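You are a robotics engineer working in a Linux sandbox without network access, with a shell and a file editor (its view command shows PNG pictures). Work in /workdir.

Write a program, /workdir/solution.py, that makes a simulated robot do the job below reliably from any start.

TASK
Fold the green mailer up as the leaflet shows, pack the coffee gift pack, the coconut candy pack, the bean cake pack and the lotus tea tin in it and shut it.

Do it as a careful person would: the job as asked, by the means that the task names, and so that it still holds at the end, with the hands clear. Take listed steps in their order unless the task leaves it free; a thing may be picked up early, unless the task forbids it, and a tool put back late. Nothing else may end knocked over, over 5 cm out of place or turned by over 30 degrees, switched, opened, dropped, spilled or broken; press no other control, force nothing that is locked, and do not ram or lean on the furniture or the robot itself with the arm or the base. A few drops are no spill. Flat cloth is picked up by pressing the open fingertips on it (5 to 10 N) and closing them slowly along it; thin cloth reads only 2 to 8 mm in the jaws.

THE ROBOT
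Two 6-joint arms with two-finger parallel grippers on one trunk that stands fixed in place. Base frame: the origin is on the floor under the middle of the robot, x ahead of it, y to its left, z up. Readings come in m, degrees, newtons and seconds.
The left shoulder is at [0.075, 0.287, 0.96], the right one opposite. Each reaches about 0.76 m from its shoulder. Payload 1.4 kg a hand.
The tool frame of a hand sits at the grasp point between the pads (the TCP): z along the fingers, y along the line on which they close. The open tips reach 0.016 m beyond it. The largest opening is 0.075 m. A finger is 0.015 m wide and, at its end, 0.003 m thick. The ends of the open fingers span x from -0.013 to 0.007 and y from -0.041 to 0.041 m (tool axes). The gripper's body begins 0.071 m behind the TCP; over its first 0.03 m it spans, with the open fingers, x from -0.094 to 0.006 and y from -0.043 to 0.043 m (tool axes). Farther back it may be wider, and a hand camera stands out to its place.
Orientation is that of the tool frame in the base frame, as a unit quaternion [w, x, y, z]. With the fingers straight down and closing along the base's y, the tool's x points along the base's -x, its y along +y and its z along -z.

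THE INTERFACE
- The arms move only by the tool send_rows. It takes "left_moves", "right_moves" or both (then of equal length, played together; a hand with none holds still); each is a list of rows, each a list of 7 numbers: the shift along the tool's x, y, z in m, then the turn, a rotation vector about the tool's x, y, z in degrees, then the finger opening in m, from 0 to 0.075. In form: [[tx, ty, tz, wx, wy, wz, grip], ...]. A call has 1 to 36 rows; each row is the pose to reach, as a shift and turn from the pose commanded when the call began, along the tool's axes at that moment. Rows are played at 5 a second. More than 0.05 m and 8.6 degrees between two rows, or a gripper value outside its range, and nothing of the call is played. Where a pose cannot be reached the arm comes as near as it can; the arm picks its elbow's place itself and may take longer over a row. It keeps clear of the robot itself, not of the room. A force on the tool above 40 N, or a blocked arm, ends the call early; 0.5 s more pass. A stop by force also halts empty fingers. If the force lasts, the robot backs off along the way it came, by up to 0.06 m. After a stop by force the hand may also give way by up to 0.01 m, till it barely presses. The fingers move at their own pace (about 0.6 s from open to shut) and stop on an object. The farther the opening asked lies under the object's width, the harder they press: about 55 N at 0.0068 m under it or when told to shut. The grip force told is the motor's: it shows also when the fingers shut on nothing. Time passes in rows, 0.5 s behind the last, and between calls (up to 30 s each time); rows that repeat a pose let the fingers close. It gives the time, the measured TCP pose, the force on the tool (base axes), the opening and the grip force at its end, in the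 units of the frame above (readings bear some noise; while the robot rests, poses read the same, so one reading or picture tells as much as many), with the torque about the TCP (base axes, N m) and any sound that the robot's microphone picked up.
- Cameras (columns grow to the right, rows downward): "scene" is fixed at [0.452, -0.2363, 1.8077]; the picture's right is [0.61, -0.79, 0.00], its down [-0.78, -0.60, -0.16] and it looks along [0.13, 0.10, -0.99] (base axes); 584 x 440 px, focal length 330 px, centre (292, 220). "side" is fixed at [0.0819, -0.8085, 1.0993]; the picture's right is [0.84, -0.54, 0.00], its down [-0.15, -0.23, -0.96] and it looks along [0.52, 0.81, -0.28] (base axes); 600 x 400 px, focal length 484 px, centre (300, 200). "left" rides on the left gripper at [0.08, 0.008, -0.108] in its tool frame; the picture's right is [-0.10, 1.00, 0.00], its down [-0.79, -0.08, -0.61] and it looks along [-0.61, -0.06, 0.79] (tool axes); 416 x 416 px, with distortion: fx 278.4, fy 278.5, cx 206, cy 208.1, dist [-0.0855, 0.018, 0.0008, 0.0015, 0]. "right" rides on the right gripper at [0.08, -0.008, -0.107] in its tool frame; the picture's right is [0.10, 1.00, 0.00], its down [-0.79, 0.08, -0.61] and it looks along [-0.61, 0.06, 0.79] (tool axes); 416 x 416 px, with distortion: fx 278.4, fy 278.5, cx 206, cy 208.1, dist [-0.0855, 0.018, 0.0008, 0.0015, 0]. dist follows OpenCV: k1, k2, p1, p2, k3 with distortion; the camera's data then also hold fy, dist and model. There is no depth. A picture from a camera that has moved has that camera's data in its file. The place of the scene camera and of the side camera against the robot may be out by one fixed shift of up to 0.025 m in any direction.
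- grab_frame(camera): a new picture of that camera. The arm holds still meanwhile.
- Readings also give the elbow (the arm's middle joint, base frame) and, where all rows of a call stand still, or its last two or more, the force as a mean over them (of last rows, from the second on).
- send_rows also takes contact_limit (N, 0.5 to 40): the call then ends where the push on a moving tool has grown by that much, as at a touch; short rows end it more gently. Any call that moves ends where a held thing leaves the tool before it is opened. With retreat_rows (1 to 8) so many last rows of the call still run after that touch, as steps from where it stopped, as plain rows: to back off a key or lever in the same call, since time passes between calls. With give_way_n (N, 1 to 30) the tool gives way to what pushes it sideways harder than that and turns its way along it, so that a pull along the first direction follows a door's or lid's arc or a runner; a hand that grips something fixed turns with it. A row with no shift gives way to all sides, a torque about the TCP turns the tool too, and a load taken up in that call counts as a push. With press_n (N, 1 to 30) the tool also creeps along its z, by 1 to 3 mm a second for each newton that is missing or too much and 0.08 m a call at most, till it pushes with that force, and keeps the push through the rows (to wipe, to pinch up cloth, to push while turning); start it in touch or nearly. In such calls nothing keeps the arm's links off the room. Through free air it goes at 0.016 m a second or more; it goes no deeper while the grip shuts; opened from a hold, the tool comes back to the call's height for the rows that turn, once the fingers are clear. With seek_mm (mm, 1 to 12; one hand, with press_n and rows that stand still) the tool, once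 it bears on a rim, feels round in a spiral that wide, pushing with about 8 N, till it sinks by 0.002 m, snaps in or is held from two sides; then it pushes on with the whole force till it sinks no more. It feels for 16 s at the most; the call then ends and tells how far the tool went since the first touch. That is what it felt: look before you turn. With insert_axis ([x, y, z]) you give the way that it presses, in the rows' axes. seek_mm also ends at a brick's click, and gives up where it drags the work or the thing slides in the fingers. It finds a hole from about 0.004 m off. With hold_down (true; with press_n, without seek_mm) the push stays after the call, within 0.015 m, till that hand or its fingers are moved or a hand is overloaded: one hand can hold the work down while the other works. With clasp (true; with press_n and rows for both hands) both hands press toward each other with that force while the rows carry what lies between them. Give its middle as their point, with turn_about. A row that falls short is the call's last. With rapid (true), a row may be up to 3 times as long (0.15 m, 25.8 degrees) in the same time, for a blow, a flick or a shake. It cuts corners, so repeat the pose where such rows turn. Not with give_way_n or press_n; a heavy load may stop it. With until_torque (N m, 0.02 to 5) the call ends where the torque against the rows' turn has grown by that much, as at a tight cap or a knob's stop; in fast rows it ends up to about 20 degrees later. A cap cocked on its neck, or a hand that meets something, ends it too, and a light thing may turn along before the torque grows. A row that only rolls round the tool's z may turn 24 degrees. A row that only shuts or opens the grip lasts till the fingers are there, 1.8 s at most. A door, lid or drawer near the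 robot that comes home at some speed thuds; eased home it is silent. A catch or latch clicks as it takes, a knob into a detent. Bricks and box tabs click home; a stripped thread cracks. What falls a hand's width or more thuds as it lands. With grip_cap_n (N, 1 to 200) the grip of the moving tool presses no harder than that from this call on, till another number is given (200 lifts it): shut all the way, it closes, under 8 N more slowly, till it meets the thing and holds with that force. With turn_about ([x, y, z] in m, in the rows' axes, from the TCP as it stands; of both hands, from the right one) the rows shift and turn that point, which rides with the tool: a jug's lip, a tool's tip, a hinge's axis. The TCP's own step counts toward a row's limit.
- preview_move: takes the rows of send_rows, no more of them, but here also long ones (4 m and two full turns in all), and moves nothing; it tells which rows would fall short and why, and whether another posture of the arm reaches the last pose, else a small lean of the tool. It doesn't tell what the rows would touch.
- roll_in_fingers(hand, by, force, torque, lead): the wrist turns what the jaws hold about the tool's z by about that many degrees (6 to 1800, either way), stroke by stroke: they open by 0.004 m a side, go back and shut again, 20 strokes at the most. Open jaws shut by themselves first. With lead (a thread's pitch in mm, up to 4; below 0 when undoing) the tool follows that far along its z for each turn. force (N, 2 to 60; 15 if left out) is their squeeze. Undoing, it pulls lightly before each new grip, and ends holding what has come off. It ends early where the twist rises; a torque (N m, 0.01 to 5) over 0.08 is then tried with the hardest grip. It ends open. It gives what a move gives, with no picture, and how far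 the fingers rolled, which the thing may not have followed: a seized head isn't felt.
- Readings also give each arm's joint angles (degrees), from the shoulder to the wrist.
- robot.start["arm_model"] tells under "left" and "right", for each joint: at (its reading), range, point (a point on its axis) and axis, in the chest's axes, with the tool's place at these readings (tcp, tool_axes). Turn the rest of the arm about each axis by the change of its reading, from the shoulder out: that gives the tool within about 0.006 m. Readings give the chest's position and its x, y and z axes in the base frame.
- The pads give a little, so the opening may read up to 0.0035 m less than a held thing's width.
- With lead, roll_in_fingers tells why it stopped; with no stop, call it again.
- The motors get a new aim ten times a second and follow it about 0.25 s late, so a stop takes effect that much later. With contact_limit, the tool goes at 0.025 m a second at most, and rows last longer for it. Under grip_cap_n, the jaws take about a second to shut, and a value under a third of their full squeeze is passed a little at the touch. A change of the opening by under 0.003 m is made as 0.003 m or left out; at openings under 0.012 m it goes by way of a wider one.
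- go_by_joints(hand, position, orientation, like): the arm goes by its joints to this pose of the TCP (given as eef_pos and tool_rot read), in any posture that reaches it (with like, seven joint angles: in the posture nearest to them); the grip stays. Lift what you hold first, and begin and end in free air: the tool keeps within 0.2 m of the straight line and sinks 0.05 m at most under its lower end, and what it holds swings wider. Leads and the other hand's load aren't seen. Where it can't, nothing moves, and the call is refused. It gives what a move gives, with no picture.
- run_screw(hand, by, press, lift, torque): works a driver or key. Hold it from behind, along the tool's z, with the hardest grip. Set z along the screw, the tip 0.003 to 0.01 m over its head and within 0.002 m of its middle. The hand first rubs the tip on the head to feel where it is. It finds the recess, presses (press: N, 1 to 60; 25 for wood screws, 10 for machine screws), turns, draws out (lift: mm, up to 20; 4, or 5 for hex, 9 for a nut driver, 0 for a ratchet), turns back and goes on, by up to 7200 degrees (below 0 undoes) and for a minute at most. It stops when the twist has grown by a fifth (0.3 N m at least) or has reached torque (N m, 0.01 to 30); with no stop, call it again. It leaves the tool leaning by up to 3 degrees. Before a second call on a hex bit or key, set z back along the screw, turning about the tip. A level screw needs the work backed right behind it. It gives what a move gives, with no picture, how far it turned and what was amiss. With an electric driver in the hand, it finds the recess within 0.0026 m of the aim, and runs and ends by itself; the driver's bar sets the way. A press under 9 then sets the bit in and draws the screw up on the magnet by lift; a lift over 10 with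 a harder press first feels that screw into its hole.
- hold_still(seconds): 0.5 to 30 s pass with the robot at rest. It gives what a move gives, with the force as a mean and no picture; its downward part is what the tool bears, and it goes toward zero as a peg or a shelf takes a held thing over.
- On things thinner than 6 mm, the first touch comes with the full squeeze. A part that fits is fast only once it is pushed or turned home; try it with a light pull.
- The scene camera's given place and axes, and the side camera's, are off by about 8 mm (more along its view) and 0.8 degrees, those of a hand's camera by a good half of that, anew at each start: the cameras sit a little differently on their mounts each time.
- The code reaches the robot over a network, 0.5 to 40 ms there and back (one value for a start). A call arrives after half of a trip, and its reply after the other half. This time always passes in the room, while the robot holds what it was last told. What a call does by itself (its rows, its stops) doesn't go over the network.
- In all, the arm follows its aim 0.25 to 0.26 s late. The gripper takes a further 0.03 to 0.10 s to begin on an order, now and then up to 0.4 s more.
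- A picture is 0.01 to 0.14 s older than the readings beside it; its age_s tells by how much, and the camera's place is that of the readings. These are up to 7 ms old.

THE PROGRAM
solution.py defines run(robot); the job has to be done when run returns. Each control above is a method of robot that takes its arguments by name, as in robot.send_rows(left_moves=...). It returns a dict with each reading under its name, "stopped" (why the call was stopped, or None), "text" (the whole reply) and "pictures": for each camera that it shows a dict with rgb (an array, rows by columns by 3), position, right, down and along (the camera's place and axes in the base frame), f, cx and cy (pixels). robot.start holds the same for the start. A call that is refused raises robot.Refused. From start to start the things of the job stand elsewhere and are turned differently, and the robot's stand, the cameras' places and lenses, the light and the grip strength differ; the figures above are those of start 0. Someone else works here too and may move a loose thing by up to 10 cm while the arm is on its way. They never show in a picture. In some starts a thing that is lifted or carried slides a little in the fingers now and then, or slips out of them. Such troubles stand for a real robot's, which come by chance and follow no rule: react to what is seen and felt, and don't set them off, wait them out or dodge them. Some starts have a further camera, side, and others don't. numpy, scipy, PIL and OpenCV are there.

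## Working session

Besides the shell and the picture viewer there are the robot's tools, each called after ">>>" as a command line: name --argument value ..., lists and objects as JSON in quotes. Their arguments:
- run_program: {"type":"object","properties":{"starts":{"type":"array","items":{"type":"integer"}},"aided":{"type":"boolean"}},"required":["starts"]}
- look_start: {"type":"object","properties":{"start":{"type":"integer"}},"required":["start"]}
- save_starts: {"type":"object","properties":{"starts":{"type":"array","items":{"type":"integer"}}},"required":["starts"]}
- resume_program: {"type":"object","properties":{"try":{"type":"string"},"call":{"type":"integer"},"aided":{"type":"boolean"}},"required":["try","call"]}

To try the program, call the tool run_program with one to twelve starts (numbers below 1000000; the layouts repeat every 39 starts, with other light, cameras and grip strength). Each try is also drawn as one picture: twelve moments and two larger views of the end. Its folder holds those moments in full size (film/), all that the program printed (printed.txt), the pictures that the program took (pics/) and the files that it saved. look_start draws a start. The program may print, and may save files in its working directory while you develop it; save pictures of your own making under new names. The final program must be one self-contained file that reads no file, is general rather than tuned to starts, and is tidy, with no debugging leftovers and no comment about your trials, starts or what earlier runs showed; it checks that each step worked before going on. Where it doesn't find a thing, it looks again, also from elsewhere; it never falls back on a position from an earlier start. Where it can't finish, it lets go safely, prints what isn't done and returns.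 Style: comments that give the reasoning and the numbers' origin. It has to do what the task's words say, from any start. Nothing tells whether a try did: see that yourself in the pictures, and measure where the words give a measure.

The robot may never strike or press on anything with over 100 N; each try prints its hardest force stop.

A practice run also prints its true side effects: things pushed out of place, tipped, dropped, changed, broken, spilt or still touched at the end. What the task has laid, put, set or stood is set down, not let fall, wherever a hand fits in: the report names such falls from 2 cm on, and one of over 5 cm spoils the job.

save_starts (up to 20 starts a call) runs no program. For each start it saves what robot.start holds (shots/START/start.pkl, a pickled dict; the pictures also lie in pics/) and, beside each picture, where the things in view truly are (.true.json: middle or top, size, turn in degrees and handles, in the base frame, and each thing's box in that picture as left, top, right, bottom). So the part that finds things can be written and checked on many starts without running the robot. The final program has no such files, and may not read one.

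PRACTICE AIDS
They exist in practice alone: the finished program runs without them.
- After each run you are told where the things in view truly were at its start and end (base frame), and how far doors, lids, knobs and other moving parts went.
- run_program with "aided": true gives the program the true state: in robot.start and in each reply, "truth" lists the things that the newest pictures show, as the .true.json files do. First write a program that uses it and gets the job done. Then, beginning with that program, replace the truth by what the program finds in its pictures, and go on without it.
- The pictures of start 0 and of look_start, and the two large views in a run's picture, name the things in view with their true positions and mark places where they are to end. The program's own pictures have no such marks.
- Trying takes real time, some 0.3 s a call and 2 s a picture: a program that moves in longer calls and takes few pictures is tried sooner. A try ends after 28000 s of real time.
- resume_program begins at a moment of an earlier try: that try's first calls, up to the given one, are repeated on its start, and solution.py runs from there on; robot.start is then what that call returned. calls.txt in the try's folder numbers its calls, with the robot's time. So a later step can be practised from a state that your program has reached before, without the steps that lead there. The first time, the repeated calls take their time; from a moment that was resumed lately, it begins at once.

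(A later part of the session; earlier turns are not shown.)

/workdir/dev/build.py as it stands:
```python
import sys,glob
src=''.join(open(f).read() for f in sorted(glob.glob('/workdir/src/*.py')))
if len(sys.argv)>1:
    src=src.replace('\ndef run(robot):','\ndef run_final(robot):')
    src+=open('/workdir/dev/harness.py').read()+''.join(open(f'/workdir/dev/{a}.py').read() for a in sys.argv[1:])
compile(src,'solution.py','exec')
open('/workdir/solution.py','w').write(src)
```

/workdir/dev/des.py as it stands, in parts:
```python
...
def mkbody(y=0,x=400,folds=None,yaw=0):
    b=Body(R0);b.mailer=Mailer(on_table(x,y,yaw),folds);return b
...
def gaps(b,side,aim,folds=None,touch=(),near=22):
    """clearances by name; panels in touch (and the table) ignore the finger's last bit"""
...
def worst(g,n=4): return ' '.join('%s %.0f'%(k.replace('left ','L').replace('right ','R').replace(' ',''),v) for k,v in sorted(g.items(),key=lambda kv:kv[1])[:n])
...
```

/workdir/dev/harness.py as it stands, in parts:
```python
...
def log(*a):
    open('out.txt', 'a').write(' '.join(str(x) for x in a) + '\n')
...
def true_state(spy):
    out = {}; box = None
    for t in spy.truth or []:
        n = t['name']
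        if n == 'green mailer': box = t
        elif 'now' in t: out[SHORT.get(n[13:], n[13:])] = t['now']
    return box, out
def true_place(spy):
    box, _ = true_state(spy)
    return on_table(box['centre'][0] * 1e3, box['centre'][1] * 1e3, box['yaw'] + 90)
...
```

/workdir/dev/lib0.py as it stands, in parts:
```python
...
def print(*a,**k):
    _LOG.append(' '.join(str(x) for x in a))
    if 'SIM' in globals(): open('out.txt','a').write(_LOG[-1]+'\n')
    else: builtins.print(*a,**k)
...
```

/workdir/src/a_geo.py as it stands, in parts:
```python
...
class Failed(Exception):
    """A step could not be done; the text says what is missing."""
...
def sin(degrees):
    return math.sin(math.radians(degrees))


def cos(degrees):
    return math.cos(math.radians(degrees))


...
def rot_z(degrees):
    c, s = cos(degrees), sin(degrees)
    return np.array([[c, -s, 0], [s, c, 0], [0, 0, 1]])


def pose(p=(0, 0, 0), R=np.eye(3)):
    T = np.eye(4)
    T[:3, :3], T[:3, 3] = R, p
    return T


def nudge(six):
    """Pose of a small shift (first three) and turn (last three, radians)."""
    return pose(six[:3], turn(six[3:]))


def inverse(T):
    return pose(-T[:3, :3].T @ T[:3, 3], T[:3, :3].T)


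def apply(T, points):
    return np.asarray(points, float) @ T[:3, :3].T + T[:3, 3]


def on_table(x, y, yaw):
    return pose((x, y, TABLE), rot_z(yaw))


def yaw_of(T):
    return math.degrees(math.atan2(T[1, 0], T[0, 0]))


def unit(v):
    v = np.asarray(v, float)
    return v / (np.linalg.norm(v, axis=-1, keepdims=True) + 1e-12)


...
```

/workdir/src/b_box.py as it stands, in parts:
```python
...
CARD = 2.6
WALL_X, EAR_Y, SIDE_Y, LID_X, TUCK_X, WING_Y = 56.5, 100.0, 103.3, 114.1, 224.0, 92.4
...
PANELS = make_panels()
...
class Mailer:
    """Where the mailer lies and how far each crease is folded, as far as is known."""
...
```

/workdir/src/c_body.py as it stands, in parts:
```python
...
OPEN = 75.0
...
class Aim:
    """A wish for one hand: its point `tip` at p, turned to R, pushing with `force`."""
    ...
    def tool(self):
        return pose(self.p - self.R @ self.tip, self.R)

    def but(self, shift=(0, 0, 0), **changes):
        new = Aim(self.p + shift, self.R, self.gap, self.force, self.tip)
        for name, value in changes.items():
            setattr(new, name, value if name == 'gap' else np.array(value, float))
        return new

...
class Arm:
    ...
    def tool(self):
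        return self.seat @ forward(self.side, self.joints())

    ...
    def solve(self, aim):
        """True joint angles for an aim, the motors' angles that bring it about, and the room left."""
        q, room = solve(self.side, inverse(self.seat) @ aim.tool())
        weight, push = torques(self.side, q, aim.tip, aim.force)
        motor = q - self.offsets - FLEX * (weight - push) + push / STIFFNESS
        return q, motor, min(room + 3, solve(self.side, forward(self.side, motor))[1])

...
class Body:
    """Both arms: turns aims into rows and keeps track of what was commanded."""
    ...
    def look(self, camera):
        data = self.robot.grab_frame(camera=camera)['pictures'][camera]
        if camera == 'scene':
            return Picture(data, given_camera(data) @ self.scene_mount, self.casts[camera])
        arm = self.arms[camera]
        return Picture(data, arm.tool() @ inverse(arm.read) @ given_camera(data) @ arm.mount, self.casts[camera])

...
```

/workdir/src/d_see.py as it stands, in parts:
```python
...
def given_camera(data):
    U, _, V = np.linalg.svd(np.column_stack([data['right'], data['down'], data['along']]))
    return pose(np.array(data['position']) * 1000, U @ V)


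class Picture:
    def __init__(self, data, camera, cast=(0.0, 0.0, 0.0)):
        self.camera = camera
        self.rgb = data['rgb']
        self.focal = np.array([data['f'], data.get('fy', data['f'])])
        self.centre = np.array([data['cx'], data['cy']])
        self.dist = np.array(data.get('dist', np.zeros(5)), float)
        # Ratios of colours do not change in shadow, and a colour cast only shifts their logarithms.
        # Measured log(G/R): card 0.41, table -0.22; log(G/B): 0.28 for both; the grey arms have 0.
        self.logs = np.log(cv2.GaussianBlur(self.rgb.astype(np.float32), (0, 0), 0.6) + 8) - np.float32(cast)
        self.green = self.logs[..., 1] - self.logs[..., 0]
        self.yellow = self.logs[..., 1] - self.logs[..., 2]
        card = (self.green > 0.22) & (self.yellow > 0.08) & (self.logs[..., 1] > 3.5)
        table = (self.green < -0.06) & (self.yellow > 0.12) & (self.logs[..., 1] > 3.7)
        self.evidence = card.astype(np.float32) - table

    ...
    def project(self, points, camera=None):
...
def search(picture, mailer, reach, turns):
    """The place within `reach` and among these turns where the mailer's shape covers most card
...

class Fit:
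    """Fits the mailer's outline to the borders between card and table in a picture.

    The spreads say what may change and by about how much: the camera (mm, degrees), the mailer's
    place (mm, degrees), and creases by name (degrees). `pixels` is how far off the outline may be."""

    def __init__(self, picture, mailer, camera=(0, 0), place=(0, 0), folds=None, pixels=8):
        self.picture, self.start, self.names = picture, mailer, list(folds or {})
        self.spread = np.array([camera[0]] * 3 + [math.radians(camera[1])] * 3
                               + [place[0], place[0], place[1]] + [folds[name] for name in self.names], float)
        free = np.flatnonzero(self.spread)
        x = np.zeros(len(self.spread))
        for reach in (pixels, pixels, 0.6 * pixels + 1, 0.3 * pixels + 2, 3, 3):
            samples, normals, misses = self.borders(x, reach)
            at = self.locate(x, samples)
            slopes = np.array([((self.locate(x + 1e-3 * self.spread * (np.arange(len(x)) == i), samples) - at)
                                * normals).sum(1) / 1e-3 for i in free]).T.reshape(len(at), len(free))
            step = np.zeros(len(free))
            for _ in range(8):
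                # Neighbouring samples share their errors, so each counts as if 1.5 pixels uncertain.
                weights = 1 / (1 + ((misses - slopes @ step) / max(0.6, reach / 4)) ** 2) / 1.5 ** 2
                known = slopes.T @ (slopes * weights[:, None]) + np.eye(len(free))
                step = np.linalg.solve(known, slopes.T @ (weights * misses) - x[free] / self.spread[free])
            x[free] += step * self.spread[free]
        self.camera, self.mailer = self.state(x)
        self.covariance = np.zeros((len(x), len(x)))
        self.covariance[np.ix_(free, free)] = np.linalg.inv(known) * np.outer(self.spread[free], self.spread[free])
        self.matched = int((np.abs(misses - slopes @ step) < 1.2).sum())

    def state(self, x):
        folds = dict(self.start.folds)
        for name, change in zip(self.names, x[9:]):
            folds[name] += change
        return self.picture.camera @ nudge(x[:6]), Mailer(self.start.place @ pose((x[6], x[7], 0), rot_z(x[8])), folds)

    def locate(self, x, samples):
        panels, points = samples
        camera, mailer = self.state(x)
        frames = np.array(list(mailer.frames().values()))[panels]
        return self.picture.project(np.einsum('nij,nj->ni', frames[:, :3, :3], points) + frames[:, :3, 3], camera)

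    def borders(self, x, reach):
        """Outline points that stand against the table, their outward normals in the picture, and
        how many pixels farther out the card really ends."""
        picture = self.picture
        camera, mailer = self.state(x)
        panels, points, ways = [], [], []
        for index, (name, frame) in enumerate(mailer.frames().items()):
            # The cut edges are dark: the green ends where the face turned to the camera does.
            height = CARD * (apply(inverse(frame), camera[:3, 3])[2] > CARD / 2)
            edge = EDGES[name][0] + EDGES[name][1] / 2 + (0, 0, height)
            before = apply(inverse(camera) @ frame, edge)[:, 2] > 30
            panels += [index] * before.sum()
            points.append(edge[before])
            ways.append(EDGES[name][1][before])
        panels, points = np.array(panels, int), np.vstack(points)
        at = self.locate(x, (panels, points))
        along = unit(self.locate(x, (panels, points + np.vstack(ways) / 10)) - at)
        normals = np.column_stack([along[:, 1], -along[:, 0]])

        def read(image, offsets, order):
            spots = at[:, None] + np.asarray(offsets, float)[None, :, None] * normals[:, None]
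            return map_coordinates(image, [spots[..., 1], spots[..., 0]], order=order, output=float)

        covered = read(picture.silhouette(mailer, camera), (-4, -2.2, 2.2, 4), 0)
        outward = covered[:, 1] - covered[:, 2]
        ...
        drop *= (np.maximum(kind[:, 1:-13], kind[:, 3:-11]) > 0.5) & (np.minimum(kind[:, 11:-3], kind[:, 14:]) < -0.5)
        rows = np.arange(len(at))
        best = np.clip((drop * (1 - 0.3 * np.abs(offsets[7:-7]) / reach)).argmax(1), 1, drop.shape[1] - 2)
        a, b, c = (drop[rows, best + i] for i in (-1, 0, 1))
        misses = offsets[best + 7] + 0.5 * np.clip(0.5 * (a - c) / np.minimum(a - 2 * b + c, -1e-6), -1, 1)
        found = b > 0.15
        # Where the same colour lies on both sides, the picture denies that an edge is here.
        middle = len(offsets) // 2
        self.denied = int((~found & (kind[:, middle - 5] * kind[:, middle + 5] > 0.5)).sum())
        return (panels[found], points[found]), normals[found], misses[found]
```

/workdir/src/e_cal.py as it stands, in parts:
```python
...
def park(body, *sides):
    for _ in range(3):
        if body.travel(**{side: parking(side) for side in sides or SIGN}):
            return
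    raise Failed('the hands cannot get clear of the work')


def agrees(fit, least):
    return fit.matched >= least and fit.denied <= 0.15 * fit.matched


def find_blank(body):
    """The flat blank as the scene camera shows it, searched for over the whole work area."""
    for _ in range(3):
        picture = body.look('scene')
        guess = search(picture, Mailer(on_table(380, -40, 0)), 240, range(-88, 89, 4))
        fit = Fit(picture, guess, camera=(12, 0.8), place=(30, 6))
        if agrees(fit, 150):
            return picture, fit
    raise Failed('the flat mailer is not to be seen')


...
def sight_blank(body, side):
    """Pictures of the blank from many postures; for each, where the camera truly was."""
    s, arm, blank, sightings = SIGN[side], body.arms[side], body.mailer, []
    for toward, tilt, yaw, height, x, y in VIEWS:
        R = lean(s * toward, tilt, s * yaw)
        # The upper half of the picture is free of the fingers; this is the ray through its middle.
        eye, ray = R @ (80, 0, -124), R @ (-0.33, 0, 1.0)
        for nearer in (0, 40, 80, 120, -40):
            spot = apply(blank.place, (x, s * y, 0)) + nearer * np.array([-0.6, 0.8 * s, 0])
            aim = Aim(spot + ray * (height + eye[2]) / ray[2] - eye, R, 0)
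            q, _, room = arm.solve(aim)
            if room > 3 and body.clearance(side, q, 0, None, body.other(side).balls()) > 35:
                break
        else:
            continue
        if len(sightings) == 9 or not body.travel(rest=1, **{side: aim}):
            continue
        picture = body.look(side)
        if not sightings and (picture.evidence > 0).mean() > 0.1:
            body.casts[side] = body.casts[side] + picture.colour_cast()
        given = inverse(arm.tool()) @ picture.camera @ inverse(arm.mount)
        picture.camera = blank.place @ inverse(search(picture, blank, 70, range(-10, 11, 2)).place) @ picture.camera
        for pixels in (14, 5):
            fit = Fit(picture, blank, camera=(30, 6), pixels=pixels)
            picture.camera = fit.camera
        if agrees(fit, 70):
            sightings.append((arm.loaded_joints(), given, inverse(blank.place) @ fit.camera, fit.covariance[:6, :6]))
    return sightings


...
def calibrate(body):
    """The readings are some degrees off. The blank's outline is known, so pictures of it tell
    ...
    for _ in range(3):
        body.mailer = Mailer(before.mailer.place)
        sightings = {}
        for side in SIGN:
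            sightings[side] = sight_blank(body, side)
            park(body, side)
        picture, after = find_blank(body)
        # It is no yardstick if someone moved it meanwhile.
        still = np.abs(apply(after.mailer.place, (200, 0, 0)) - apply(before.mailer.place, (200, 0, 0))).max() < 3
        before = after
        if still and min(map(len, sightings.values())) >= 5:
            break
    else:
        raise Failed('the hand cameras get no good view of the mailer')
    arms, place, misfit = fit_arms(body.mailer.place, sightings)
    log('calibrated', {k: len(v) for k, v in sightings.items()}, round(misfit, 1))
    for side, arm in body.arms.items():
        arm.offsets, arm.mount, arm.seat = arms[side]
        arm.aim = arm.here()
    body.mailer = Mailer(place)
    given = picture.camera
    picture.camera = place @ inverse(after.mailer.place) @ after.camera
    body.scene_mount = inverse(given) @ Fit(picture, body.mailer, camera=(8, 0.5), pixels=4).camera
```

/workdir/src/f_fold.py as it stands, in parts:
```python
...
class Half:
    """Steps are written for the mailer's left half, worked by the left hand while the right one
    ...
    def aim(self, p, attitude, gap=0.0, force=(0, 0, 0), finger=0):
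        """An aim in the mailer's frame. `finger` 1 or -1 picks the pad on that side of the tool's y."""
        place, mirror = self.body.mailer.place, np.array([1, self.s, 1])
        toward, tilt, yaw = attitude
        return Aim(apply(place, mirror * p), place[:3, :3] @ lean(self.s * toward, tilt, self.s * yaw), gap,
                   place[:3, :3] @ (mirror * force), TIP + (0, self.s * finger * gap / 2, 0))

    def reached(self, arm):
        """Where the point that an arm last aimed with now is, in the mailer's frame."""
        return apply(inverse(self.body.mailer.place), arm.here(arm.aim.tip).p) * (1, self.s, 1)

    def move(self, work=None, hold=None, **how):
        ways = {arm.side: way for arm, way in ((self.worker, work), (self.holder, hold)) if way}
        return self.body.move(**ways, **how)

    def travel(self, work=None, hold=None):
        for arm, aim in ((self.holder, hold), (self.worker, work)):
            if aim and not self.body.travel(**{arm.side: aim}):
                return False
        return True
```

```bash
cd /workdir; python3 - <<'E'
s=open('src/d_see.py').read()
a=s.index('class Fit:');b=s.index('    def borders(')
s=s[:a]+'''class Fit:
    """Fits the mailer's outline to the borders between card and table in some pictures.

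    The spreads say what may change and by about how much: the mailer's place (mm, degrees), creases
    by name (degrees), and each picture's camera (its `slack`). `pixels`: how far off it may start."""

    def __init__(self, pictures, mailer, place=(0, 0), folds=None, pixels=8):
        self.pictures, self.start, self.names = pictures, mailer, list(folds or {})
        self.spread = np.array([place[0], place[0], place[1]] + [folds[name] for name in self.names]
                               + [v for p in pictures for v in [p.slack[0]] * 3 + [math.radians(p.slack[1])] * 3], float)
        x = np.zeros(len(self.spread))      # in units of the spreads
        for reach in (pixels, pixels, 0.6 * pixels + 1, 0.3 * pixels + 2, 3, 3):
            cameras, mailer = self.state(x)
            samples, normals, misses, denied = zip(*[borders(p, c, mailer, reach) for p, c in zip(pictures, cameras)])
            normals, misses, at = np.vstack(normals), np.concatenate(misses), self.locate(x, samples)
            slopes = np.column_stack([((self.locate(x + 1e-3 * e, samples) - at) * normals).sum(1) / 1e-3
                                      for e in np.eye(len(x))])
            step = np.zeros(len(x))
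            for _ in range(8):
                # Neighbouring samples share their errors, so each counts as if 1.5 pixels uncertain.
                weights = 1 / (1 + ((misses - slopes @ step) / max(0.6, reach / 4)) ** 2) / 1.5 ** 2
                known = slopes.T @ (slopes * weights[:, None]) + np.eye(len(x))
                step = np.linalg.solve(known, slopes.T @ (weights * misses) - x)
            x += step
        self.cameras, self.mailer = self.state(x)
        self.covariance = np.linalg.inv(known) * np.outer(self.spread, self.spread)
        self.doubt = dict(zip(['x', 'y', 'yaw'] + self.names, np.sqrt(np.diag(self.covariance))))
        self.matched, self.denied = int((np.abs(misses - slopes @ step) < 1.2).sum()), sum(denied)

    def state(self, x):
        x, folds = x * self.spread, dict(self.start.folds)
        for name, change in zip(self.names, x[3:]):
            folds[name] += change
        cameras = [p.camera @ nudge(v) for p, v in zip(self.pictures, x[3 + len(self.names):].reshape(-1, 6))]
        return cameras, Mailer(self.start.place @ pose((x[0], x[1], 0), rot_z(x[2])), folds)

    def locate(self, x, samples):
        cameras, mailer = self.state(x)
        frames = np.array(list(mailer.frames().values()))
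        return np.vstack([p.project(on_panels(frames, *s), c) for p, c, s in zip(self.pictures, cameras, samples)])


def on_panels(frames, panels, points):
    return np.einsum('nij,nj->ni', frames[panels, :3, :3], points) + frames[panels, :3, 3]


'''+'\n'.join(l[4:] if l.startswith('    ') else l for l in s[b:].split('\n'))
s=s.replace('def borders(self, x, reach):','def borders(picture, camera, mailer, reach):').replace('''    picture = self.picture
    camera, mailer = self.state(x)
    panels, points, ways = [], [], []
    for index, (name, frame) in enumerate(mailer.frames().items()):''','''    frames, panels, points, ways = np.array(list(mailer.frames().values())), [], [], []
    for index, (name, frame) in enumerate(zip(PANELS, frames)):''')
s=s.replace("at = self.locate(x, (panels, points))","at = picture.project(on_panels(frames, panels, points), camera)")
s=s.replace("self.locate(x, (panels, points + np.vstack(ways) / 10)) - at","picture.project(on_panels(frames, panels, points + np.vstack(ways) / 10), camera) - at")
s=s.replace("self.denied = int((~found","denied = int((~found").replace("normals[found], misses[found]\n","normals[found], misses[found], denied\n")
s=s.replace('''    def __init__(self, data, camera, cast=(0.0, 0.0, 0.0)):
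        self.camera = camera''','''    def __init__(self, data, camera, cast=(0.0, 0.0, 0.0), slack=(0.0, 0.0)):
        self.camera, self.slack = camera, slack''')
open('src/d_see.py','w').write(s)
s=open('src/e_cal.py').read()
s=s.replace("        fit = Fit(picture, guess, camera=(12, 0.8), place=(30, 6))","        picture.slack = (12, 0.8)\n        fit = Fit([picture], guess, place=(30, 6))")
s=s.replace('''        for pixels in (14, 5):
            fit = Fit(picture, blank, camera=(30, 6), pixels=pixels)
            picture.camera = fit.camera
''','''        picture.slack = (30, 6)
        for pixels in (14, 5):
            fit = Fit([picture], blank, pixels=pixels)
            picture.camera = fit.cameras[0]
''').replace("inverse(blank.place) @ fit.camera, fit.covariance[:6, :6]))","inverse(blank.place) @ picture.camera, fit.covariance[3:, 3:]))")
s=s.replace('''after.camera
    body.scene_mount = inverse(given) @ Fit(picture, body.mailer, camera=(8, 0.5), pixels=4).camera''','''after.cameras[0]
    body.scene_mount = inverse(given) @ Fit([picture], body.mailer, pixels=4).cameras[0]''')
s=s.replace('''        still = np.abs(apply(after.mailer.place, (200, 0, 0)) - apply(before.mailer.place, (200, 0, 0))).max() < 3
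''','''        still = apart(after.mailer.place, before.mailer.place) < 4
''')
s=s.replace('''def find_blank(''','''def apart(a, b):
    """How far the blank's ends are from each other in two places."""
    ends = [(250, 0, 0), (0, 220, 0), (0, -220, 0)]
    return np.linalg.norm(apply(a, ends) - apply(b, ends), axis=1).max()


def find_blank(''')
open('src/e_cal.py','w').write(s)
s=open('src/c_body.py').read()
s=s.replace("given_camera(data) @ self.scene_mount, self.casts[camera])","given_camera(data) @ self.scene_mount, self.casts[camera], (0.5, 0.02))")
s=s.replace("        return Picture(data, arm.tool() @ inverse(arm.read) @ given_camera(data) @ arm.mount, self.casts[camera])","        place = arm.tool() @ inverse(arm.read) @ given_camera(data) @ arm.mount\n        return Picture(data, place, self.casts[camera], (1.0, 0.25))")
open('src/c_body.py','w').write(s)
E
cat >> src/f_fold.py <<'E'

def observe(body, cameras=('scene',), **folds):
    """Brings the mailer's place, and the creases named with their spreads, up to date."""
    folds = {name.replace('_', ' '): spread for name, spread in folds.items()}
    pictures = [body.look(camera) for camera in cameras]
    fit = Fit(pictures, body.mailer, place=(6, 2), folds=folds, pixels=8)
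    if not agrees(fit, 60):
        fit = Fit(pictures, search(pictures[0], body.mailer, 130, range(-40, 41, 3)), place=(6, 2), folds=folds)
    body.mailer = fit.mailer
    return fit


def square_up(body, target):
    """Drags the flat blank with two fingertips until it lies square to the robot at the target."""
    side = 'left' if body.mailer.place[1, 3] + target[1, 3] > 0 else 'right'
    half = Half(body, side)
    for _ in range(5):
        start = body.mailer.place
        if abs(yaw_of(inverse(target) @ start)) < 2 and np.abs((start - target)[:2, 3]).max() < 8:
            return
        # The lean is kept square to the jaws, so that both fingertips bear alike.
        spot, attitude = (20, 0, CARD), (0, 25, 0)
        pull = unit(apply(target, spot) - apply(start, spot))
        half.travel(half.aim((20, 0, 35), attitude, OPEN))
        half.move([half.aim((20, 0, 8), attitude, OPEN), half.aim(spot, attitude, OPEN, (0, 0, -4))], step=15)
        body.mailer.place = target
        end = half.aim(spot, attitude, OPEN, (0, 0, -4))
        half.move([half.worker.aim.but(force=end.force + 1.5 * pull), end.but(force=end.force + 1.5 * pull), end],
                  step=10, swing=3)
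        half.move([end.but(force=(0, 0, 0)), end.but((0, 0, 40), force=(0, 0, 0))])
        park(body, side)
        observe(body)
        check('slid')
    raise Failed('the blank does not slide square')


def press(half, p, attitude, gap=0.0, force=12):
    """The holding hand pins the card to the table with its fingertips."""
    x, y = p
    half.travel(hold=half.aim((x, y, 32), attitude, gap))
    half.move(hold=[half.aim((x, y, 7), attitude, gap), half.aim((x, y, CARD), attitude, gap),
                    half.aim((x, y, CARD), attitude, gap, (0, 0, -force))], step=15)


def let_go(half):
    here = half.holder.here()
    half.move(hold=[half.holder.aim.but(force=(0, 0, -2)), half.holder.aim.but(force=(0, 0, 0)),
                    half.holder.aim.but((0, 0, 30), force=(0, 0, 0))], step=15)


def lift_flap(half, x, crease, edge, attitude, angles, gap=60):
    """Raises a flap that lies flat on the table. Nothing gets under it, so a pad is pressed against
    its cut edge and takes the edge up by friction, far enough for the crease to keep a bend."""
    def pad(y, z, force=(0, 0, 0)):
        return half.aim((x, y, z), attitude, gap, force, finger=1)

    half.travel(pad(edge + 10, 30))
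    half.move([pad(edge + 10, 6), pad(edge + 10, 0, (0, 0, -1))], step=14)
    low = half.reached(half.worker)[2]
    half.move([pad(edge + 9, low, (0, 0, -1.5)), pad(edge, low, (0, -2, -1.5)), pad(edge - 1, low, (0, -4, -1.5))],
              step=6, rest=1)
    radius, centre = edge - crease, half.reached(half.worker)[1] - (edge - crease)
    check('edge z %.1f y %.1f' % (low, centre - crease))
    half.move([pad(centre + radius * cos(a), low + radius * sin(a), (0, -3 * cos(a) - sin(a), cos(a) - 3 * sin(a)))
               for a in angles], step=10)
    check('lifted')
    _, y, z = half.reached(half.worker)
    half.move([pad(y, z), pad(y + 15, z + 5), pad(edge + 15, z + 15)], step=12)

E
cat >> dev/harness.py <<'E'
G = {}
def check(tag=''):
    b = G['b']; spy = b.robot; I = inverse(b.mailer.place)
    log('%3d %4.0fs' % (spy.n, spy.clock), tag, '|', *['%s%s' % (h[0], np.round(apply(I, a.here(a.aim.tip).p)).astype(int)) for h, a in b.arms.items() if np.linalg.norm(a.aim.p[:2] - b.mailer.place[:2, 3]) < 330], '|', state(spy),
        '| est(%.0f %.0f y%.1f)' % (*(G['gauge'] @ b.mailer.place)[:2, 3], yaw_of(G['gauge'] @ b.mailer.place)))
def dump_state(b):
    return dict(arms={h: {k: (v.__dict__ if k == 'aim' else v) for k, v in a.__dict__.items()} for h, a in b.arms.items()}, place=b.mailer.place, folds=b.mailer.folds,
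                rest={k: v for k, v in b.__dict__.items() if k not in ('robot', 'arms', 'mailer', 'reply')}, gauge=G.get('gauge'), n=b.robot.n, extra=G.get('extra'))
def load_state(b, S, cal_only=False):
    for h, a in b.arms.items():
        for k, v in S['arms'][h].items():
            if k == 'aim': v = Aim(**v)
            if not cal_only or k in ('seat', 'offsets', 'mount'): setattr(a, k, v)
        if cal_only: a.aim = a.here()
    b.mailer = Mailer(S['place'], S['folds']); b.__dict__.update(S['rest']); G['gauge'] = S['gauge']; G['extra'] = S.get('extra')
    if not cal_only: b.robot.n = S['n']
def checkpoint(name):
    b = G['b']; pickle.dump(dump_state(b), open(f'state_{name}.pkl', 'wb')); log('checkpoint', name, 'call', b.robot.n)
def begin(spy, resume=None):
    b = G['b'] = Body(spy)
    if resume:
        load_state(b, pickle.load(open(resume, 'rb'))); return b
    key = '/workdir/dev/cal/%.4f_%.4f_%.4f.pkl' % (*spy.start['left_eef_pos'][:2], spy.start['pictures']['scene']['rgb'].mean())
    G['goods'] = [t for t in spy.truth if 'mailer' not in t['name']]
    if os.path.exists(key):
        load_state(b, pickle.load(open(key, 'rb')), True); park(b)
    else:
        B = true_place(spy); calibrate(b); G['gauge'] = pose((B - b.mailer.place)[:3, 3]); pickle.dump(dump_state(b), open(key, 'wb'))
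        log('gauge', G['gauge'][:2, 3], '%.1f' % (yaw_of(B) - yaw_of(b.mailer.place)))
    return b
def true_folds(b, names=None):
    b.look('scene'); f = true_state(b.robot)[1]
    b.mailer.folds.update({k: v for k, v in f.items() if k in b.mailer.folds})
E
mkdir -p dev/cal; cat > dev/x2.py <<'E'
def experiment(spy):
    b=begin(spy);check('cal')
    b.look('scene');ys=[t['centre'][1]*1e3 for t in spy.truth if 'pack' in t['name'] or 'tin' in t['name']]
    mid=(min(y for y in ys if y>0)+max(y for y in ys if y<0))/2
    square_up(b,on_table(400,mid,0));checkpoint('square')
    H=Half(b,'left' if mid<0 else 'right')
    press(H,(180,-40),(25,35,20));check('hold')
    lift_flap(H,180,WING_Y,140,(-35,28,0),(0,2,5,8,12,16,20,25,30,35,40));check('released')
    let_go(H);press(H,(30,-40),(35,35,20));check('hold2')
    A=(-60,66,20);F=lambda p,f=(0,0,0):H.aim(p,A,OPEN,f,finger=1)
    H.travel(F((160,175,30)));H.move([F((160,160,4)),F((170,80,4))],step=12);check('under')
    b.look(H.side)
    H.move([F((56.5+114*cos(a),75,4+114*sin(a))) for a in range(5,61,5)],step=15);check('raised')
    b.look(H.side);b.look('scene');check('raised')
    H.move([F((56.5+114*cos(a),75,4+114*sin(a))) for a in (50,40,30,20)]+[F((160,175,40))],step=20);check('out')
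    b.look('scene');check('out');checkpoint('fork')
E
cat > dev/d1.py <<'E'
exec(open('/workdir/dev/des.py').read())
for y in(-110,0):
    b=mkbody(y);H=Half(b,'left');print('box y',y)
    for A in[(-90,66,0),(-75,66,0),(-75,66,15),(-60,66,20),(-60,66,30),(-60,62,30),(-50,66,40)]:
        print('  scoop',A,worst(gaps(b,'left',H.aim((170,80,4),A,75,finger=1),touch=['lid','wing'],near=70)[0],3),'|',worst(gaps(b,'left',H.aim((113,75,103),A,75,finger=1),{'back':62,'left wing':20},touch=['lid','wing'],near=70)[0],3),'|',worst(gaps(b,'left',H.aim((160,175,30),A,75,finger=1))[0],2))
    print(worst(gaps(b,'right',H.aim((30,-40,3),(35,35,20)),{'back':70},touch=['floor'])[0]))
E
python3 dev/d1.py
```

```text
box y -110
  scoop (-90, 66, 0) room -6 Lwing 8 table 10 | tuck -1 Lwing 3 lid 26 | room 6 table 32
  scoop (-75, 66, 0) table 9 Lwing 12 room 39 | Lwing 3 tuck 21 lid 33 | room 32 table 32
  scoop (-75, 66, 15) Lwing 8 table 10 room 36 | Lwing 3 tuck 3 lid 23 | room 31 table 32
  scoop (-60, 66, 20) table 9 Lwing 14 Lbackear 27 | Lwing 2 tuck 18 lid 24 | table 33 Lwing 41
  scoop (-60, 66, 30) table 10 Lwing 11 Lbackear 23 | Lwing 4 tuck 8 lid 21 | table 32 Lwing 41
  scoop (-60, 62, 30) table 13 Lwing 13 Lbackear 25 | Lwing 2 tuck 5 lid 19 | table 33 Lwing 41
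  scoop (-50, 66, 40) table 10 Lwing 12 Lbackear 12 | Lwing 4 tuck 7 lid 21 | table 32 Lwing 40
lid 7 Rwing 13 floor 13 table 16
box y 0
  scoop (-90, 66, 0) room -5 Lwing 8 table 10 | tuck -1 Lwing 3 room 23 | room -14 table 32
  scoop (-75, 66, 0) table 9 Lwing 12 room 30 | Lwing 3 tuck 21 room 31 | room 24 table 32
  scoop (-75, 66, 15) Lwing 8 table 10 room 30 | Lwing 3 tuck 3 lid 23 | room 24 table 32
  scoop (-60, 66, 20) table 9 Lwing 14 Lbackear 27 | Lwing 2 tuck 18 lid 24 | table 33 room 33
  scoop (-60, 66, 30) table 10 Lwing 11 Lbackear 23 | Lwing 4 tuck 8 lid 21 | table 32 room 33
  scoop (-60, 62, 30) table 13 Lwing 13 Lbackear 25 | Lwing 2 tuck 5 lid 19 | table 33 room 36
  scoop (-50, 66, 40) table 10 Lwing 12 Lbackear 12 | Lwing 4 tuck 7 lid 21 | table 32 Lwing 40
lid 7 Rwing 13 floor 13 table 16
```

```bash
cd /workdir; sed -i 's/A=(-60,66,20)/A=(-70,66,5)/; s/press(H,(30,-40)/press(H,(20,-40)/' dev/x2.py; python3 dev/build.py x2; cat > dev/o.sh <<'E'
#!/bin/bash
# show out.txt of the last (or given) run
n=${1:-$(ls /workdir/runs | sort | tail -1 | cut -d_ -f1)}
for d in /workdir/runs/${n}_*; do echo "== $(basename $d)"; tail -n ${2:-60} $d/out.txt | cut -c1-230; done
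E
chmod +x dev/o.sh
```

```text
(no output)
```

>>> run_program --starts '[12,17,23]' --aided true

```text
start 12: the program ran to its end; ended at 129 s after 75 calls; force stops 1, the hardest at 40 N; side effects: none; picture: runs/023_start12/film.png
truly, at the start (base frame, m): green mailer middle [0.43, 0.1, 0.721], turned -78.0 degrees; coffee gift pack middle [0.446, 0.392, 0.731], turned -90.0 degrees; green mailer inside top [0.433, 0.101, 0.723], turned -78.0 degrees; coconut candy pack middle [0.454, -0.227, 0.729], turned -120.0 degrees; bean cake pack middle [0.555, 0.367, 0.729], turned -82.0 degrees; lotus tea tin middle [0.534, -0.264, 0.73], turned -8.0 degrees; green mailer left front ear middle [0.321, 0.204, 0.721], turned to -0.0 degrees (shut 90.0, open 0.0); green mailer left outer wall middle [0.401, 0.229, 0.721], turned to -0.0 degrees (shut 90.0, open 0.0); green mailer right front ear middle [0.374, -0.04, 0.721], turned to -0.0 degrees (shut 90.0, open 0.0); green mailer left wall top middle [0.394, 0.261, 0.721], turned to 0.0 degrees (shut 90.0, open 0.0); green mailer left inner wall middle [0.387, 0.292, 0.721], turned to 0.0 degrees (shut 90.0, open 0.0); green mailer front wall middle [0.346, 0.082, 0.721], turned to 0.0 degrees (shut 90.0, open 0.0); green mailer right wall top middle [0.465, -0.061, 0.721], turned to 0.0 degrees (shut 90.0, open 0.0); green mailer right inner wall middle [0.472, -0.092, 0.721], turned to 0.0 degrees (shut 90.0, open 0.0); green mailer left back ear middle [0.485, 0.24, 0.721], turned to 0.0 degrees (shut 90.0, open 0.0); green mailer right outer wall middle [0.458, -0.029, 0.721], turned to -0.0 degrees (shut 90.0, open 0.0)
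truly, at the end (base frame, m): green mailer middle [0.408, 0.074, 0.721], turned -82.0 degrees; coffee gift pack middle [0.446, 0.392, 0.731], turned -90.0 degrees; green mailer inside top [0.412, 0.075, 0.723], turned -82.0 degrees; coconut candy pack middle [0.454, -0.227, 0.729], turned -120.0 degrees; bean cake pack middle [0.555, 0.367, 0.729], turned -82.0 degrees; lotus tea tin middle [0.534, -0.264, 0.73], turned -8.0 degrees; table chilli sauce bottle flip cap middle [0.37, -0.65, 0.907], turned to -0.0 degrees (shut 0.0, open 150.0); table chilli sauce bottle middle [0.37, -0.65, 0.821], turned -160.0 degrees; green mailer left inner wall middle [0.381, 0.269, 0.722], turned to 0.0 degrees (shut 90.0, open 0.0); longan basket middle [0.11, -0.73, 0.771], turned 0.0 degrees; green mailer left wall top middle [0.385, 0.237, 0.722], turned to 0.0 degrees (shut 90.0, open 0.0); green mailer left front ear middle [0.307, 0.186, 0.722], turned to 0.0 degrees (shut 90.0, open 0.0); green mailer left outer wall middle [0.39, 0.205, 0.722], turned to 0.0 degrees (shut 90.0, open 0.0); green mailer left back ear middle [0.474, 0.209, 0.722], turned to 0.0 degrees (shut 90.0, open 0.0)
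truly, parts that move: green mailer left front ear turns from 90 (shut) to 0 (open) degrees: -0 at the start, -0 to -0 on the way, 0 at the end; green mailer left outer wall turns from 90 (shut) to 0 (open) degrees: -0 at the start, -0 to -0 on the way, 0 at the end; green mailer right front ear turns from 90 (shut) to 0 (open) degrees: -0 at the start, -0 to -0 on the way, 0 at the end; green mailer left wall top turns from 90 (shut) to 0 (open) degrees: 0 at the start, 0 to 0 on the way, 0 at the end; green mailer left inner wall turns from 90 (shut) to 0 (open) degrees: 0 at the start, 0 to 0 on the way, 0 at the end; green mailer front wall turns from 90 (shut) to 0 (open) degrees: 0 at the start, 0 to 0.2 on the way, 0.2 at the end; green mailer right wall top turns from 90 (shut) to 0 (open) degrees: 0 at the start, 0 to 0 on the way, -0 at the end; green mailer right inner wall turns from 90 (shut) to 0 (open) degrees: 0 at the start, 0 to 0 on the way, 0 at the end

start 17: the program ran to its end; ended at 132 s after 74 calls; force stops 2, the hardest at 40 N; side effects: none; picture: runs/023_start17/film.png
truly, at the start (base frame, m): green mailer middle [0.363, -0.196, 0.721], turned -57.0 degrees; coffee gift pack middle [0.345, 0.175, 0.731], turned -81.0 degrees; green mailer inside top [0.366, -0.194, 0.723], turned -57.0 degrees; coconut candy pack middle [0.327, -0.423, 0.729], turned -106.0 degrees; bean cake pack middle [0.475, 0.179, 0.729], turned -120.0 degrees; lotus tea tin middle [0.443, -0.467, 0.73], turned 9.0 degrees; green mailer left inner wall middle [0.255, -0.032, 0.721], turned to 0.0 degrees (shut 90.0, open 0.0); green mailer left wall top middle [0.272, -0.058, 0.721], turned to 0.0 degrees (shut 90.0, open 0.0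); green mailer left outer wall middle [0.29, -0.086, 0.721], turned to -0.0 degrees (shut 90.0, open 0.0); green mailer left back ear middle [0.365, -0.046, 0.721], turned to 0.0 degrees (shut 90.0, open 0.0); green mailer right front ear middle [0.361, -0.347, 0.721], turned to -0.0 degrees (shut 90.0, open 0.0); green mailer front wall middle [0.292, -0.243, 0.721], turned to 0.0 degrees (shut 90.0, open 0.0); green mailer left front ear middle [0.224, -0.138, 0.721], turned to -0.0 degrees (shut 90.0, open 0.0); green mailer right outer wall middle [0.436, -0.307, 0.721], turned to -0.0 degrees (shut 90.0, open 0.0); green mailer left lid wing middle [0.443, -0.008, 0.721], turned to 0.0 degrees (shut 90.0, open 0.0); green mailer right wall top middle [0.453, -0.334, 0.721], turned to 0.0 degrees (shut 90.0, open 0.0)
truly, at the end (base frame, m): green mailer middle [0.406, -0.139, 0.721], turned -75.0 degrees; coffee gift pack middle [0.345, 0.175, 0.731], turned -81.0 degrees; green mailer inside top [0.41, -0.138, 0.723], turned -75.0 degrees; coconut candy pack middle [0.327, -0.423, 0.729], turned -106.0 degrees; bean cake pack middle [0.475, 0.179, 0.729], turned -120.0 degrees; lotus tea tin middle [0.443, -0.467, 0.73], turned 9.0 degrees; green mailer right front ear middle [0.357, -0.281, 0.722], turned to 0.0 degrees (shut 90.0, open 0.0); green mailer right inner wall middle [0.456, -0.329, 0.722], turned to -0.0 degrees (shut 90.0, open 0.0); green mailer right wall top middle [0.448, -0.298, 0.722], turned to -0.0 degrees (shut 90.0, open 0.0); green mailer right outer wall middle [0.44, -0.267, 0.722], turned to 0.0 degrees (shut 90.0, open 0.0); table chilli sauce bottle flip cap middle [0.27, -0.85, 0.907], turned to -0.0 degrees (shut 0.0, open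 150.0); green mailer front wall middle [0.323, -0.161, 0.722], turned to 0.2 degrees (shut 90.0, open 0.0); table chilli sauce bottle middle [0.27, -0.85, 0.821], turned -160.0 degrees; green mailer right back ear middle [0.519, -0.238, 0.722], turned to 0.0 degrees (shut 90.0, open 0.0)
truly, parts that move: green mailer left inner wall turns from 90 (shut) to 0 (open) degrees: 0 at the start, 0 to 0 on the way, 0 at the end; green mailer left wall top turns from 90 (shut) to 0 (open) degrees: 0 at the start, 0 to 0 on the way, -0 at the end; green mailer left outer wall turns from 90 (shut) to 0 (open) degrees: -0 at the start, -0 to -0 on the way, 0 at the end; green mailer left back ear turns from 90 (shut) to 0 (open) degrees: 0 at the start, 0 to 0 on the way, 0 at the end; green mailer right front ear turns from 90 (shut) to 0 (open) degrees: -0 at the start, -0 to -0 on the way, 0 at the end; green mailer front wall turns from 90 (shut) to 0 (open) degrees: 0 at the start, 0 to 0.2 on the way, 0.2 at the end; green mailer left front ear turns from 90 (shut) to 0 (open) degrees: -0 at the start, -0 to -0 on the way, 0 at the end; green mailer right outer wall turns from 90 (shut) to 0 (open) degrees: -0 at the start, -0 to 0.1 on the way, 0 at the end

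start 23: the program ran to its end; ended at 130 s after 69 calls; force stops 0; side effects: none; picture: runs/023_start23/film.png
truly, at the start (base frame, m): green mailer middle [0.294, 0.03, 0.721], turned -93.0 degrees; coffee gift pack middle [0.266, 0.356, 0.731], turned -69.0 degrees; green mailer inside top [0.298, 0.03, 0.723], turned -93.0 degrees; coconut candy pack middle [0.271, -0.273, 0.729], turned -91.0 degrees; bean cake pack middle [0.399, 0.312, 0.729], turned -90.0 degrees; lotus tea tin middle [0.406, -0.286, 0.73], turned -14.0 degrees; green mailer left back ear middle [0.386, 0.15, 0.721], turned to 0.0 degrees (shut 90.0, open 0.0); green mailer left outer wall middle [0.302, 0.162, 0.721], turned to -0.0 degrees (shut 90.0, open 0.0); green mailer left wall top middle [0.304, 0.195, 0.721], turned to 0.0 degrees (shut 90.0, open 0.0); green mailer left inner wall middle [0.306, 0.227, 0.721], turned to 0.0 degrees (shut 90.0, open 0.0); green mailer left lid wing middle [0.471, 0.133, 0.721], turned to 0.0 degrees (shut 90.0, open 0.0); green mailer right wall top middle [0.285, -0.134, 0.721], turned to 0.0 degrees (shut 90.0, open 0.0); green mailer right outer wall middle [0.287, -0.102, 0.721], turned to -0.0 degrees (shut 90.0, open 0.0); green mailer right inner wall middle [0.283, -0.166, 0.721], turned to 0.0 degrees (shut 90.0, open 0.0); green mailer right back ear middle [0.371, -0.099, 0.721], turned to 0.0 degrees (shut 90.0, open 0.0); green mailer left front ear middle [0.218, 0.16, 0.721], turned to -0.0 degrees (shut 90.0, open 0.0)
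truly, at the end (base frame, m): green mailer middle [0.397, 0.019, 0.721], turned -90.0 degrees; coffee gift pack middle [0.266, 0.356, 0.731], turned -69.0 degrees; green mailer inside top [0.401, 0.019, 0.723], turned -90.0 degrees; coconut candy pack middle [0.271, -0.273, 0.729], turned -91.0 degrees; bean cake pack middle [0.399, 0.312, 0.729], turned -90.0 degrees; lotus tea tin middle [0.406, -0.286, 0.73], turned -14.0 degrees; table chilli sauce bottle flip cap middle [0.22, -0.7, 0.907], turned to -0.0 degrees (shut 0.0, open 150.0); table chilli sauce bottle middle [0.22, -0.7, 0.821], turned -160.0 degrees; green mailer left inner wall middle [0.398, 0.215, 0.722], turned to -0.0 degrees (shut 90.0, open 0.0); green mailer right inner wall middle [0.395, -0.178, 0.722], turned to 0.0 degrees (shut 90.0, open 0.0); green mailer left wall top middle [0.398, 0.183, 0.722], turned to 0.0 degrees (shut 90.0, open 0.0); green mailer left front ear middle [0.313, 0.144, 0.722], turned to 0.0 degrees (shut 90.0, open 0.0); green mailer right wall top middle [0.395, -0.146, 0.722], turned to 0.0 degrees (shut 90.0, open 0.0); green mailer left outer wall middle [0.398, 0.151, 0.721], turned to 0.0 degrees (shut 90.0, open 0.0); green mailer right front ear middle [0.311, -0.106, 0.722], turned to 0.0 degrees (shut 90.0, open 0.0); tea tray middle [0.42, -0.81, 0.752], turned 0.0 degrees
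truly, parts that move: green mailer left back ear turns from 90 (shut) to 0 (open) degrees: 0 at the start, 0 to 0.1 on the way, 0.1 at the end; green mailer left outer wall turns from 90 (shut) to 0 (open) degrees: -0 at the start, -0 to 0.1 on the way, 0 at the end; green mailer left wall top turns from 90 (shut) to 0 (open) degrees: 0 at the start, 0 to 0 on the way, 0 at the end; green mailer left inner wall turns from 90 (shut) to 0 (open) degrees: 0 at the start, 0 to 0 on the way, -0 at the end; green mailer left lid wing turns from 90 (shut) to 0 (open) degrees: 0 at the start, 0 to 0 on the way, 0 at the end; green mailer right wall top turns from 90 (shut) to 0 (open) degrees: 0 at the start, 0 to 0 on the way, 0 at the end; green mailer right outer wall turns from 90 (shut) to 0 (open) degrees: -0 at the start, -0 to 0.1 on the way, 0 at the end; green mailer right inner wall turns from 90 (shut) to 0 (open) degrees: 0 at the start, 0 to 0 on the way, 0 at the end
```

```bash
cd /workdir; dev/o.sh
```

```text
== 023_start12
calibrated {'left': 9, 'right': 9} 2.9
gauge [-4.1  2. ] 0.4
 43   74s cal | |  box(430 100 0 y12 t0) | est(430 100 y11.6)
 50   85s slid | |  box(420 87 0 y11 t0) | est(419 87 y10.3)
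   !! 52 stopped stopped in row 3 (left hand): the force on the tool passed its limit at 40 N (the readings are from after the stop); the commanded pose is now the measured one
 57   97s slid | |  box(414 81 0 y10 t0) | est(414 81 y8.8)
 63  108s slid | |  box(410 77 0 y9 t0) | est(410 77 y7.8)
 69  118s slid | |  box(409 75 0 y8 t0) | est(408 75 y7.3)
 75  129s slid | |  box(408 74 0 y8 t0) | est(408 74 y7.0)
Traceback (most recent call last):
  File "solution.py", line 964, in run
    try: experiment(spy)
         ~~~~~~~~~~^^^^^
  File "solution.py", line 1005, in experiment
    square_up(b,on_table(400,mid,0));checkpoint('square')
    ~~~~~~~~~^^^^^^^^^^^^^^^^^^^^^^^
  File "solution.py", line 882, in square_up
    raise Failed('the blank does not slide square')
<run_path>.Failed: the blank does not slide square

end: calls 75 pics 26 clock 129.1 real 142
== 023_start17
calibrated {'left': 7, 'right': 9} 2.8
gauge [ 3.1 -5.5] -1.2
 41   73s cal | r[-248 -166  229] |  box(363 -196 0 y33 t0) | est(363 -196 y34.2)
 48   86s slid | |  box(387 -162 1 y24 t0) | est(387 -162 y24.6)
   !! 50 stopped stopped in row 3 (right hand): the force on the tool passed its limit at 40 N (the readings are from after the stop); the commanded pose is now the measured one
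 55   98s slid | |  box(398 -149 1 y19 t0) | est(397 -148 y20.0)
   !! 57 stopped stopped in row 3 (right hand): the force on the tool passed its limit at 40 N (the readings are from after the stop); the commanded pose is now the measured one
 62  110s slid | |  box(402 -144 0 y17 t0) | est(401 -143 y17.7)
 68  121s slid | |  box(404 -141 0 y16 t0) | est(403 -140 y16.8)
 74  132s slid | |  box(406 -139 0 y15 t0) | est(405 -138 y15.7)
Traceback (most recent call last):
  File "solution.py", line 964, in run
    try: experiment(spy)
         ~~~~~~~~~~^^^^^
  File "solution.py", line 1005, in experiment
    square_up(b,on_table(400,mid,0));checkpoint('square')
    ~~~~~~~~~^^^^^^^^^^^^^^^^^^^^^^^
  File "solution.py", line 882, in square_up
    raise Failed('the blank does not slide square')
<run_path>.Failed: the blank does not slide square

end: calls 74 pics 25 clock 131.5 real 146
== 023_start23
calibrated {'left': 8, 'right': 7} 3.1
gauge [2.5 1.7] 1.6
 37   69s cal | |  box(294 30 0 y-3 t0) | est(294 30 y-4.6)
   !! 40 left hand out of reach, approa row 2 (row 2: the arm would meet the robot's body; short by 0.004 m and 0.0 degrees)
 45   84s slid | |  box(349 19 1 y-1 t0) | est(348 17 y-2.6)
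 51   96s slid | |  box(376 19 1 y-1 t0) | est(376 17 y-2.8)
 57  107s slid | |  box(388 18 0 y-1 t0) | est(387 16 y-2.2)
 63  118s slid | |  box(394 18 0 y-1 t0) | est(393 16 y-2.0)
 69  130s slid | |  box(397 19 0 y0 t0) | est(396 16 y-1.7)
Traceback (most recent call last):
  File "solution.py", line 964, in run
    try: experiment(spy)
         ~~~~~~~~~~^^^^^
  File "solution.py", line 1005, in experiment
    square_up(b,on_table(400,mid,0));checkpoint('square')
    ~~~~~~~~~^^^^^^^^^^^^^^^^^^^^^^^
  File "solution.py", line 882, in square_up
    raise Failed('the blank does not slide square')
<run_path>.Failed: the blank does not slide square

end: calls 69 pics 23 clock 129.7 real 138
```

```bash
cd /workdir; ls runs/023_start17 runs/023_start17/film; sed -n 42,56p runs/023_start17/calls.txt | cut -c1-260; sed -n 38,41p runs/023_start23/calls.txt | cut -c1-260
```

```text
runs/023_start17:
calls.txt
film
film.png
out.txt
pics
printed.txt
solution.py

runs/023_start17/film:
00_0s.png
01_5s.png
02_27s.png
03_41s.png
04_56s.png
05_73s.png
06_74s.png
07_93s.png
08_98s.png
09_110s.png
10_128s.png
11_132s.png
42 74.1 s grab_frame
43 77.0 s send_rows
44 78.2 s send_rows
45 81.5 s send_rows
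46 82.6 s send_rows
47 85.9 s send_rows
48 85.9 s grab_frame
49 89.1 s send_rows
50 90.3 s send_rows
51 93.0 s send_rows
52 94.2 s send_rows
53 97.3 s send_rows
54 98.1 s go_by_joints
55 98.1 s grab_frame
56 101.3 s send_rows
38 70.2 s grab_frame
39 73.8 s send_rows
40 74.7 s send_rows
41 77.9 s send_rows
```

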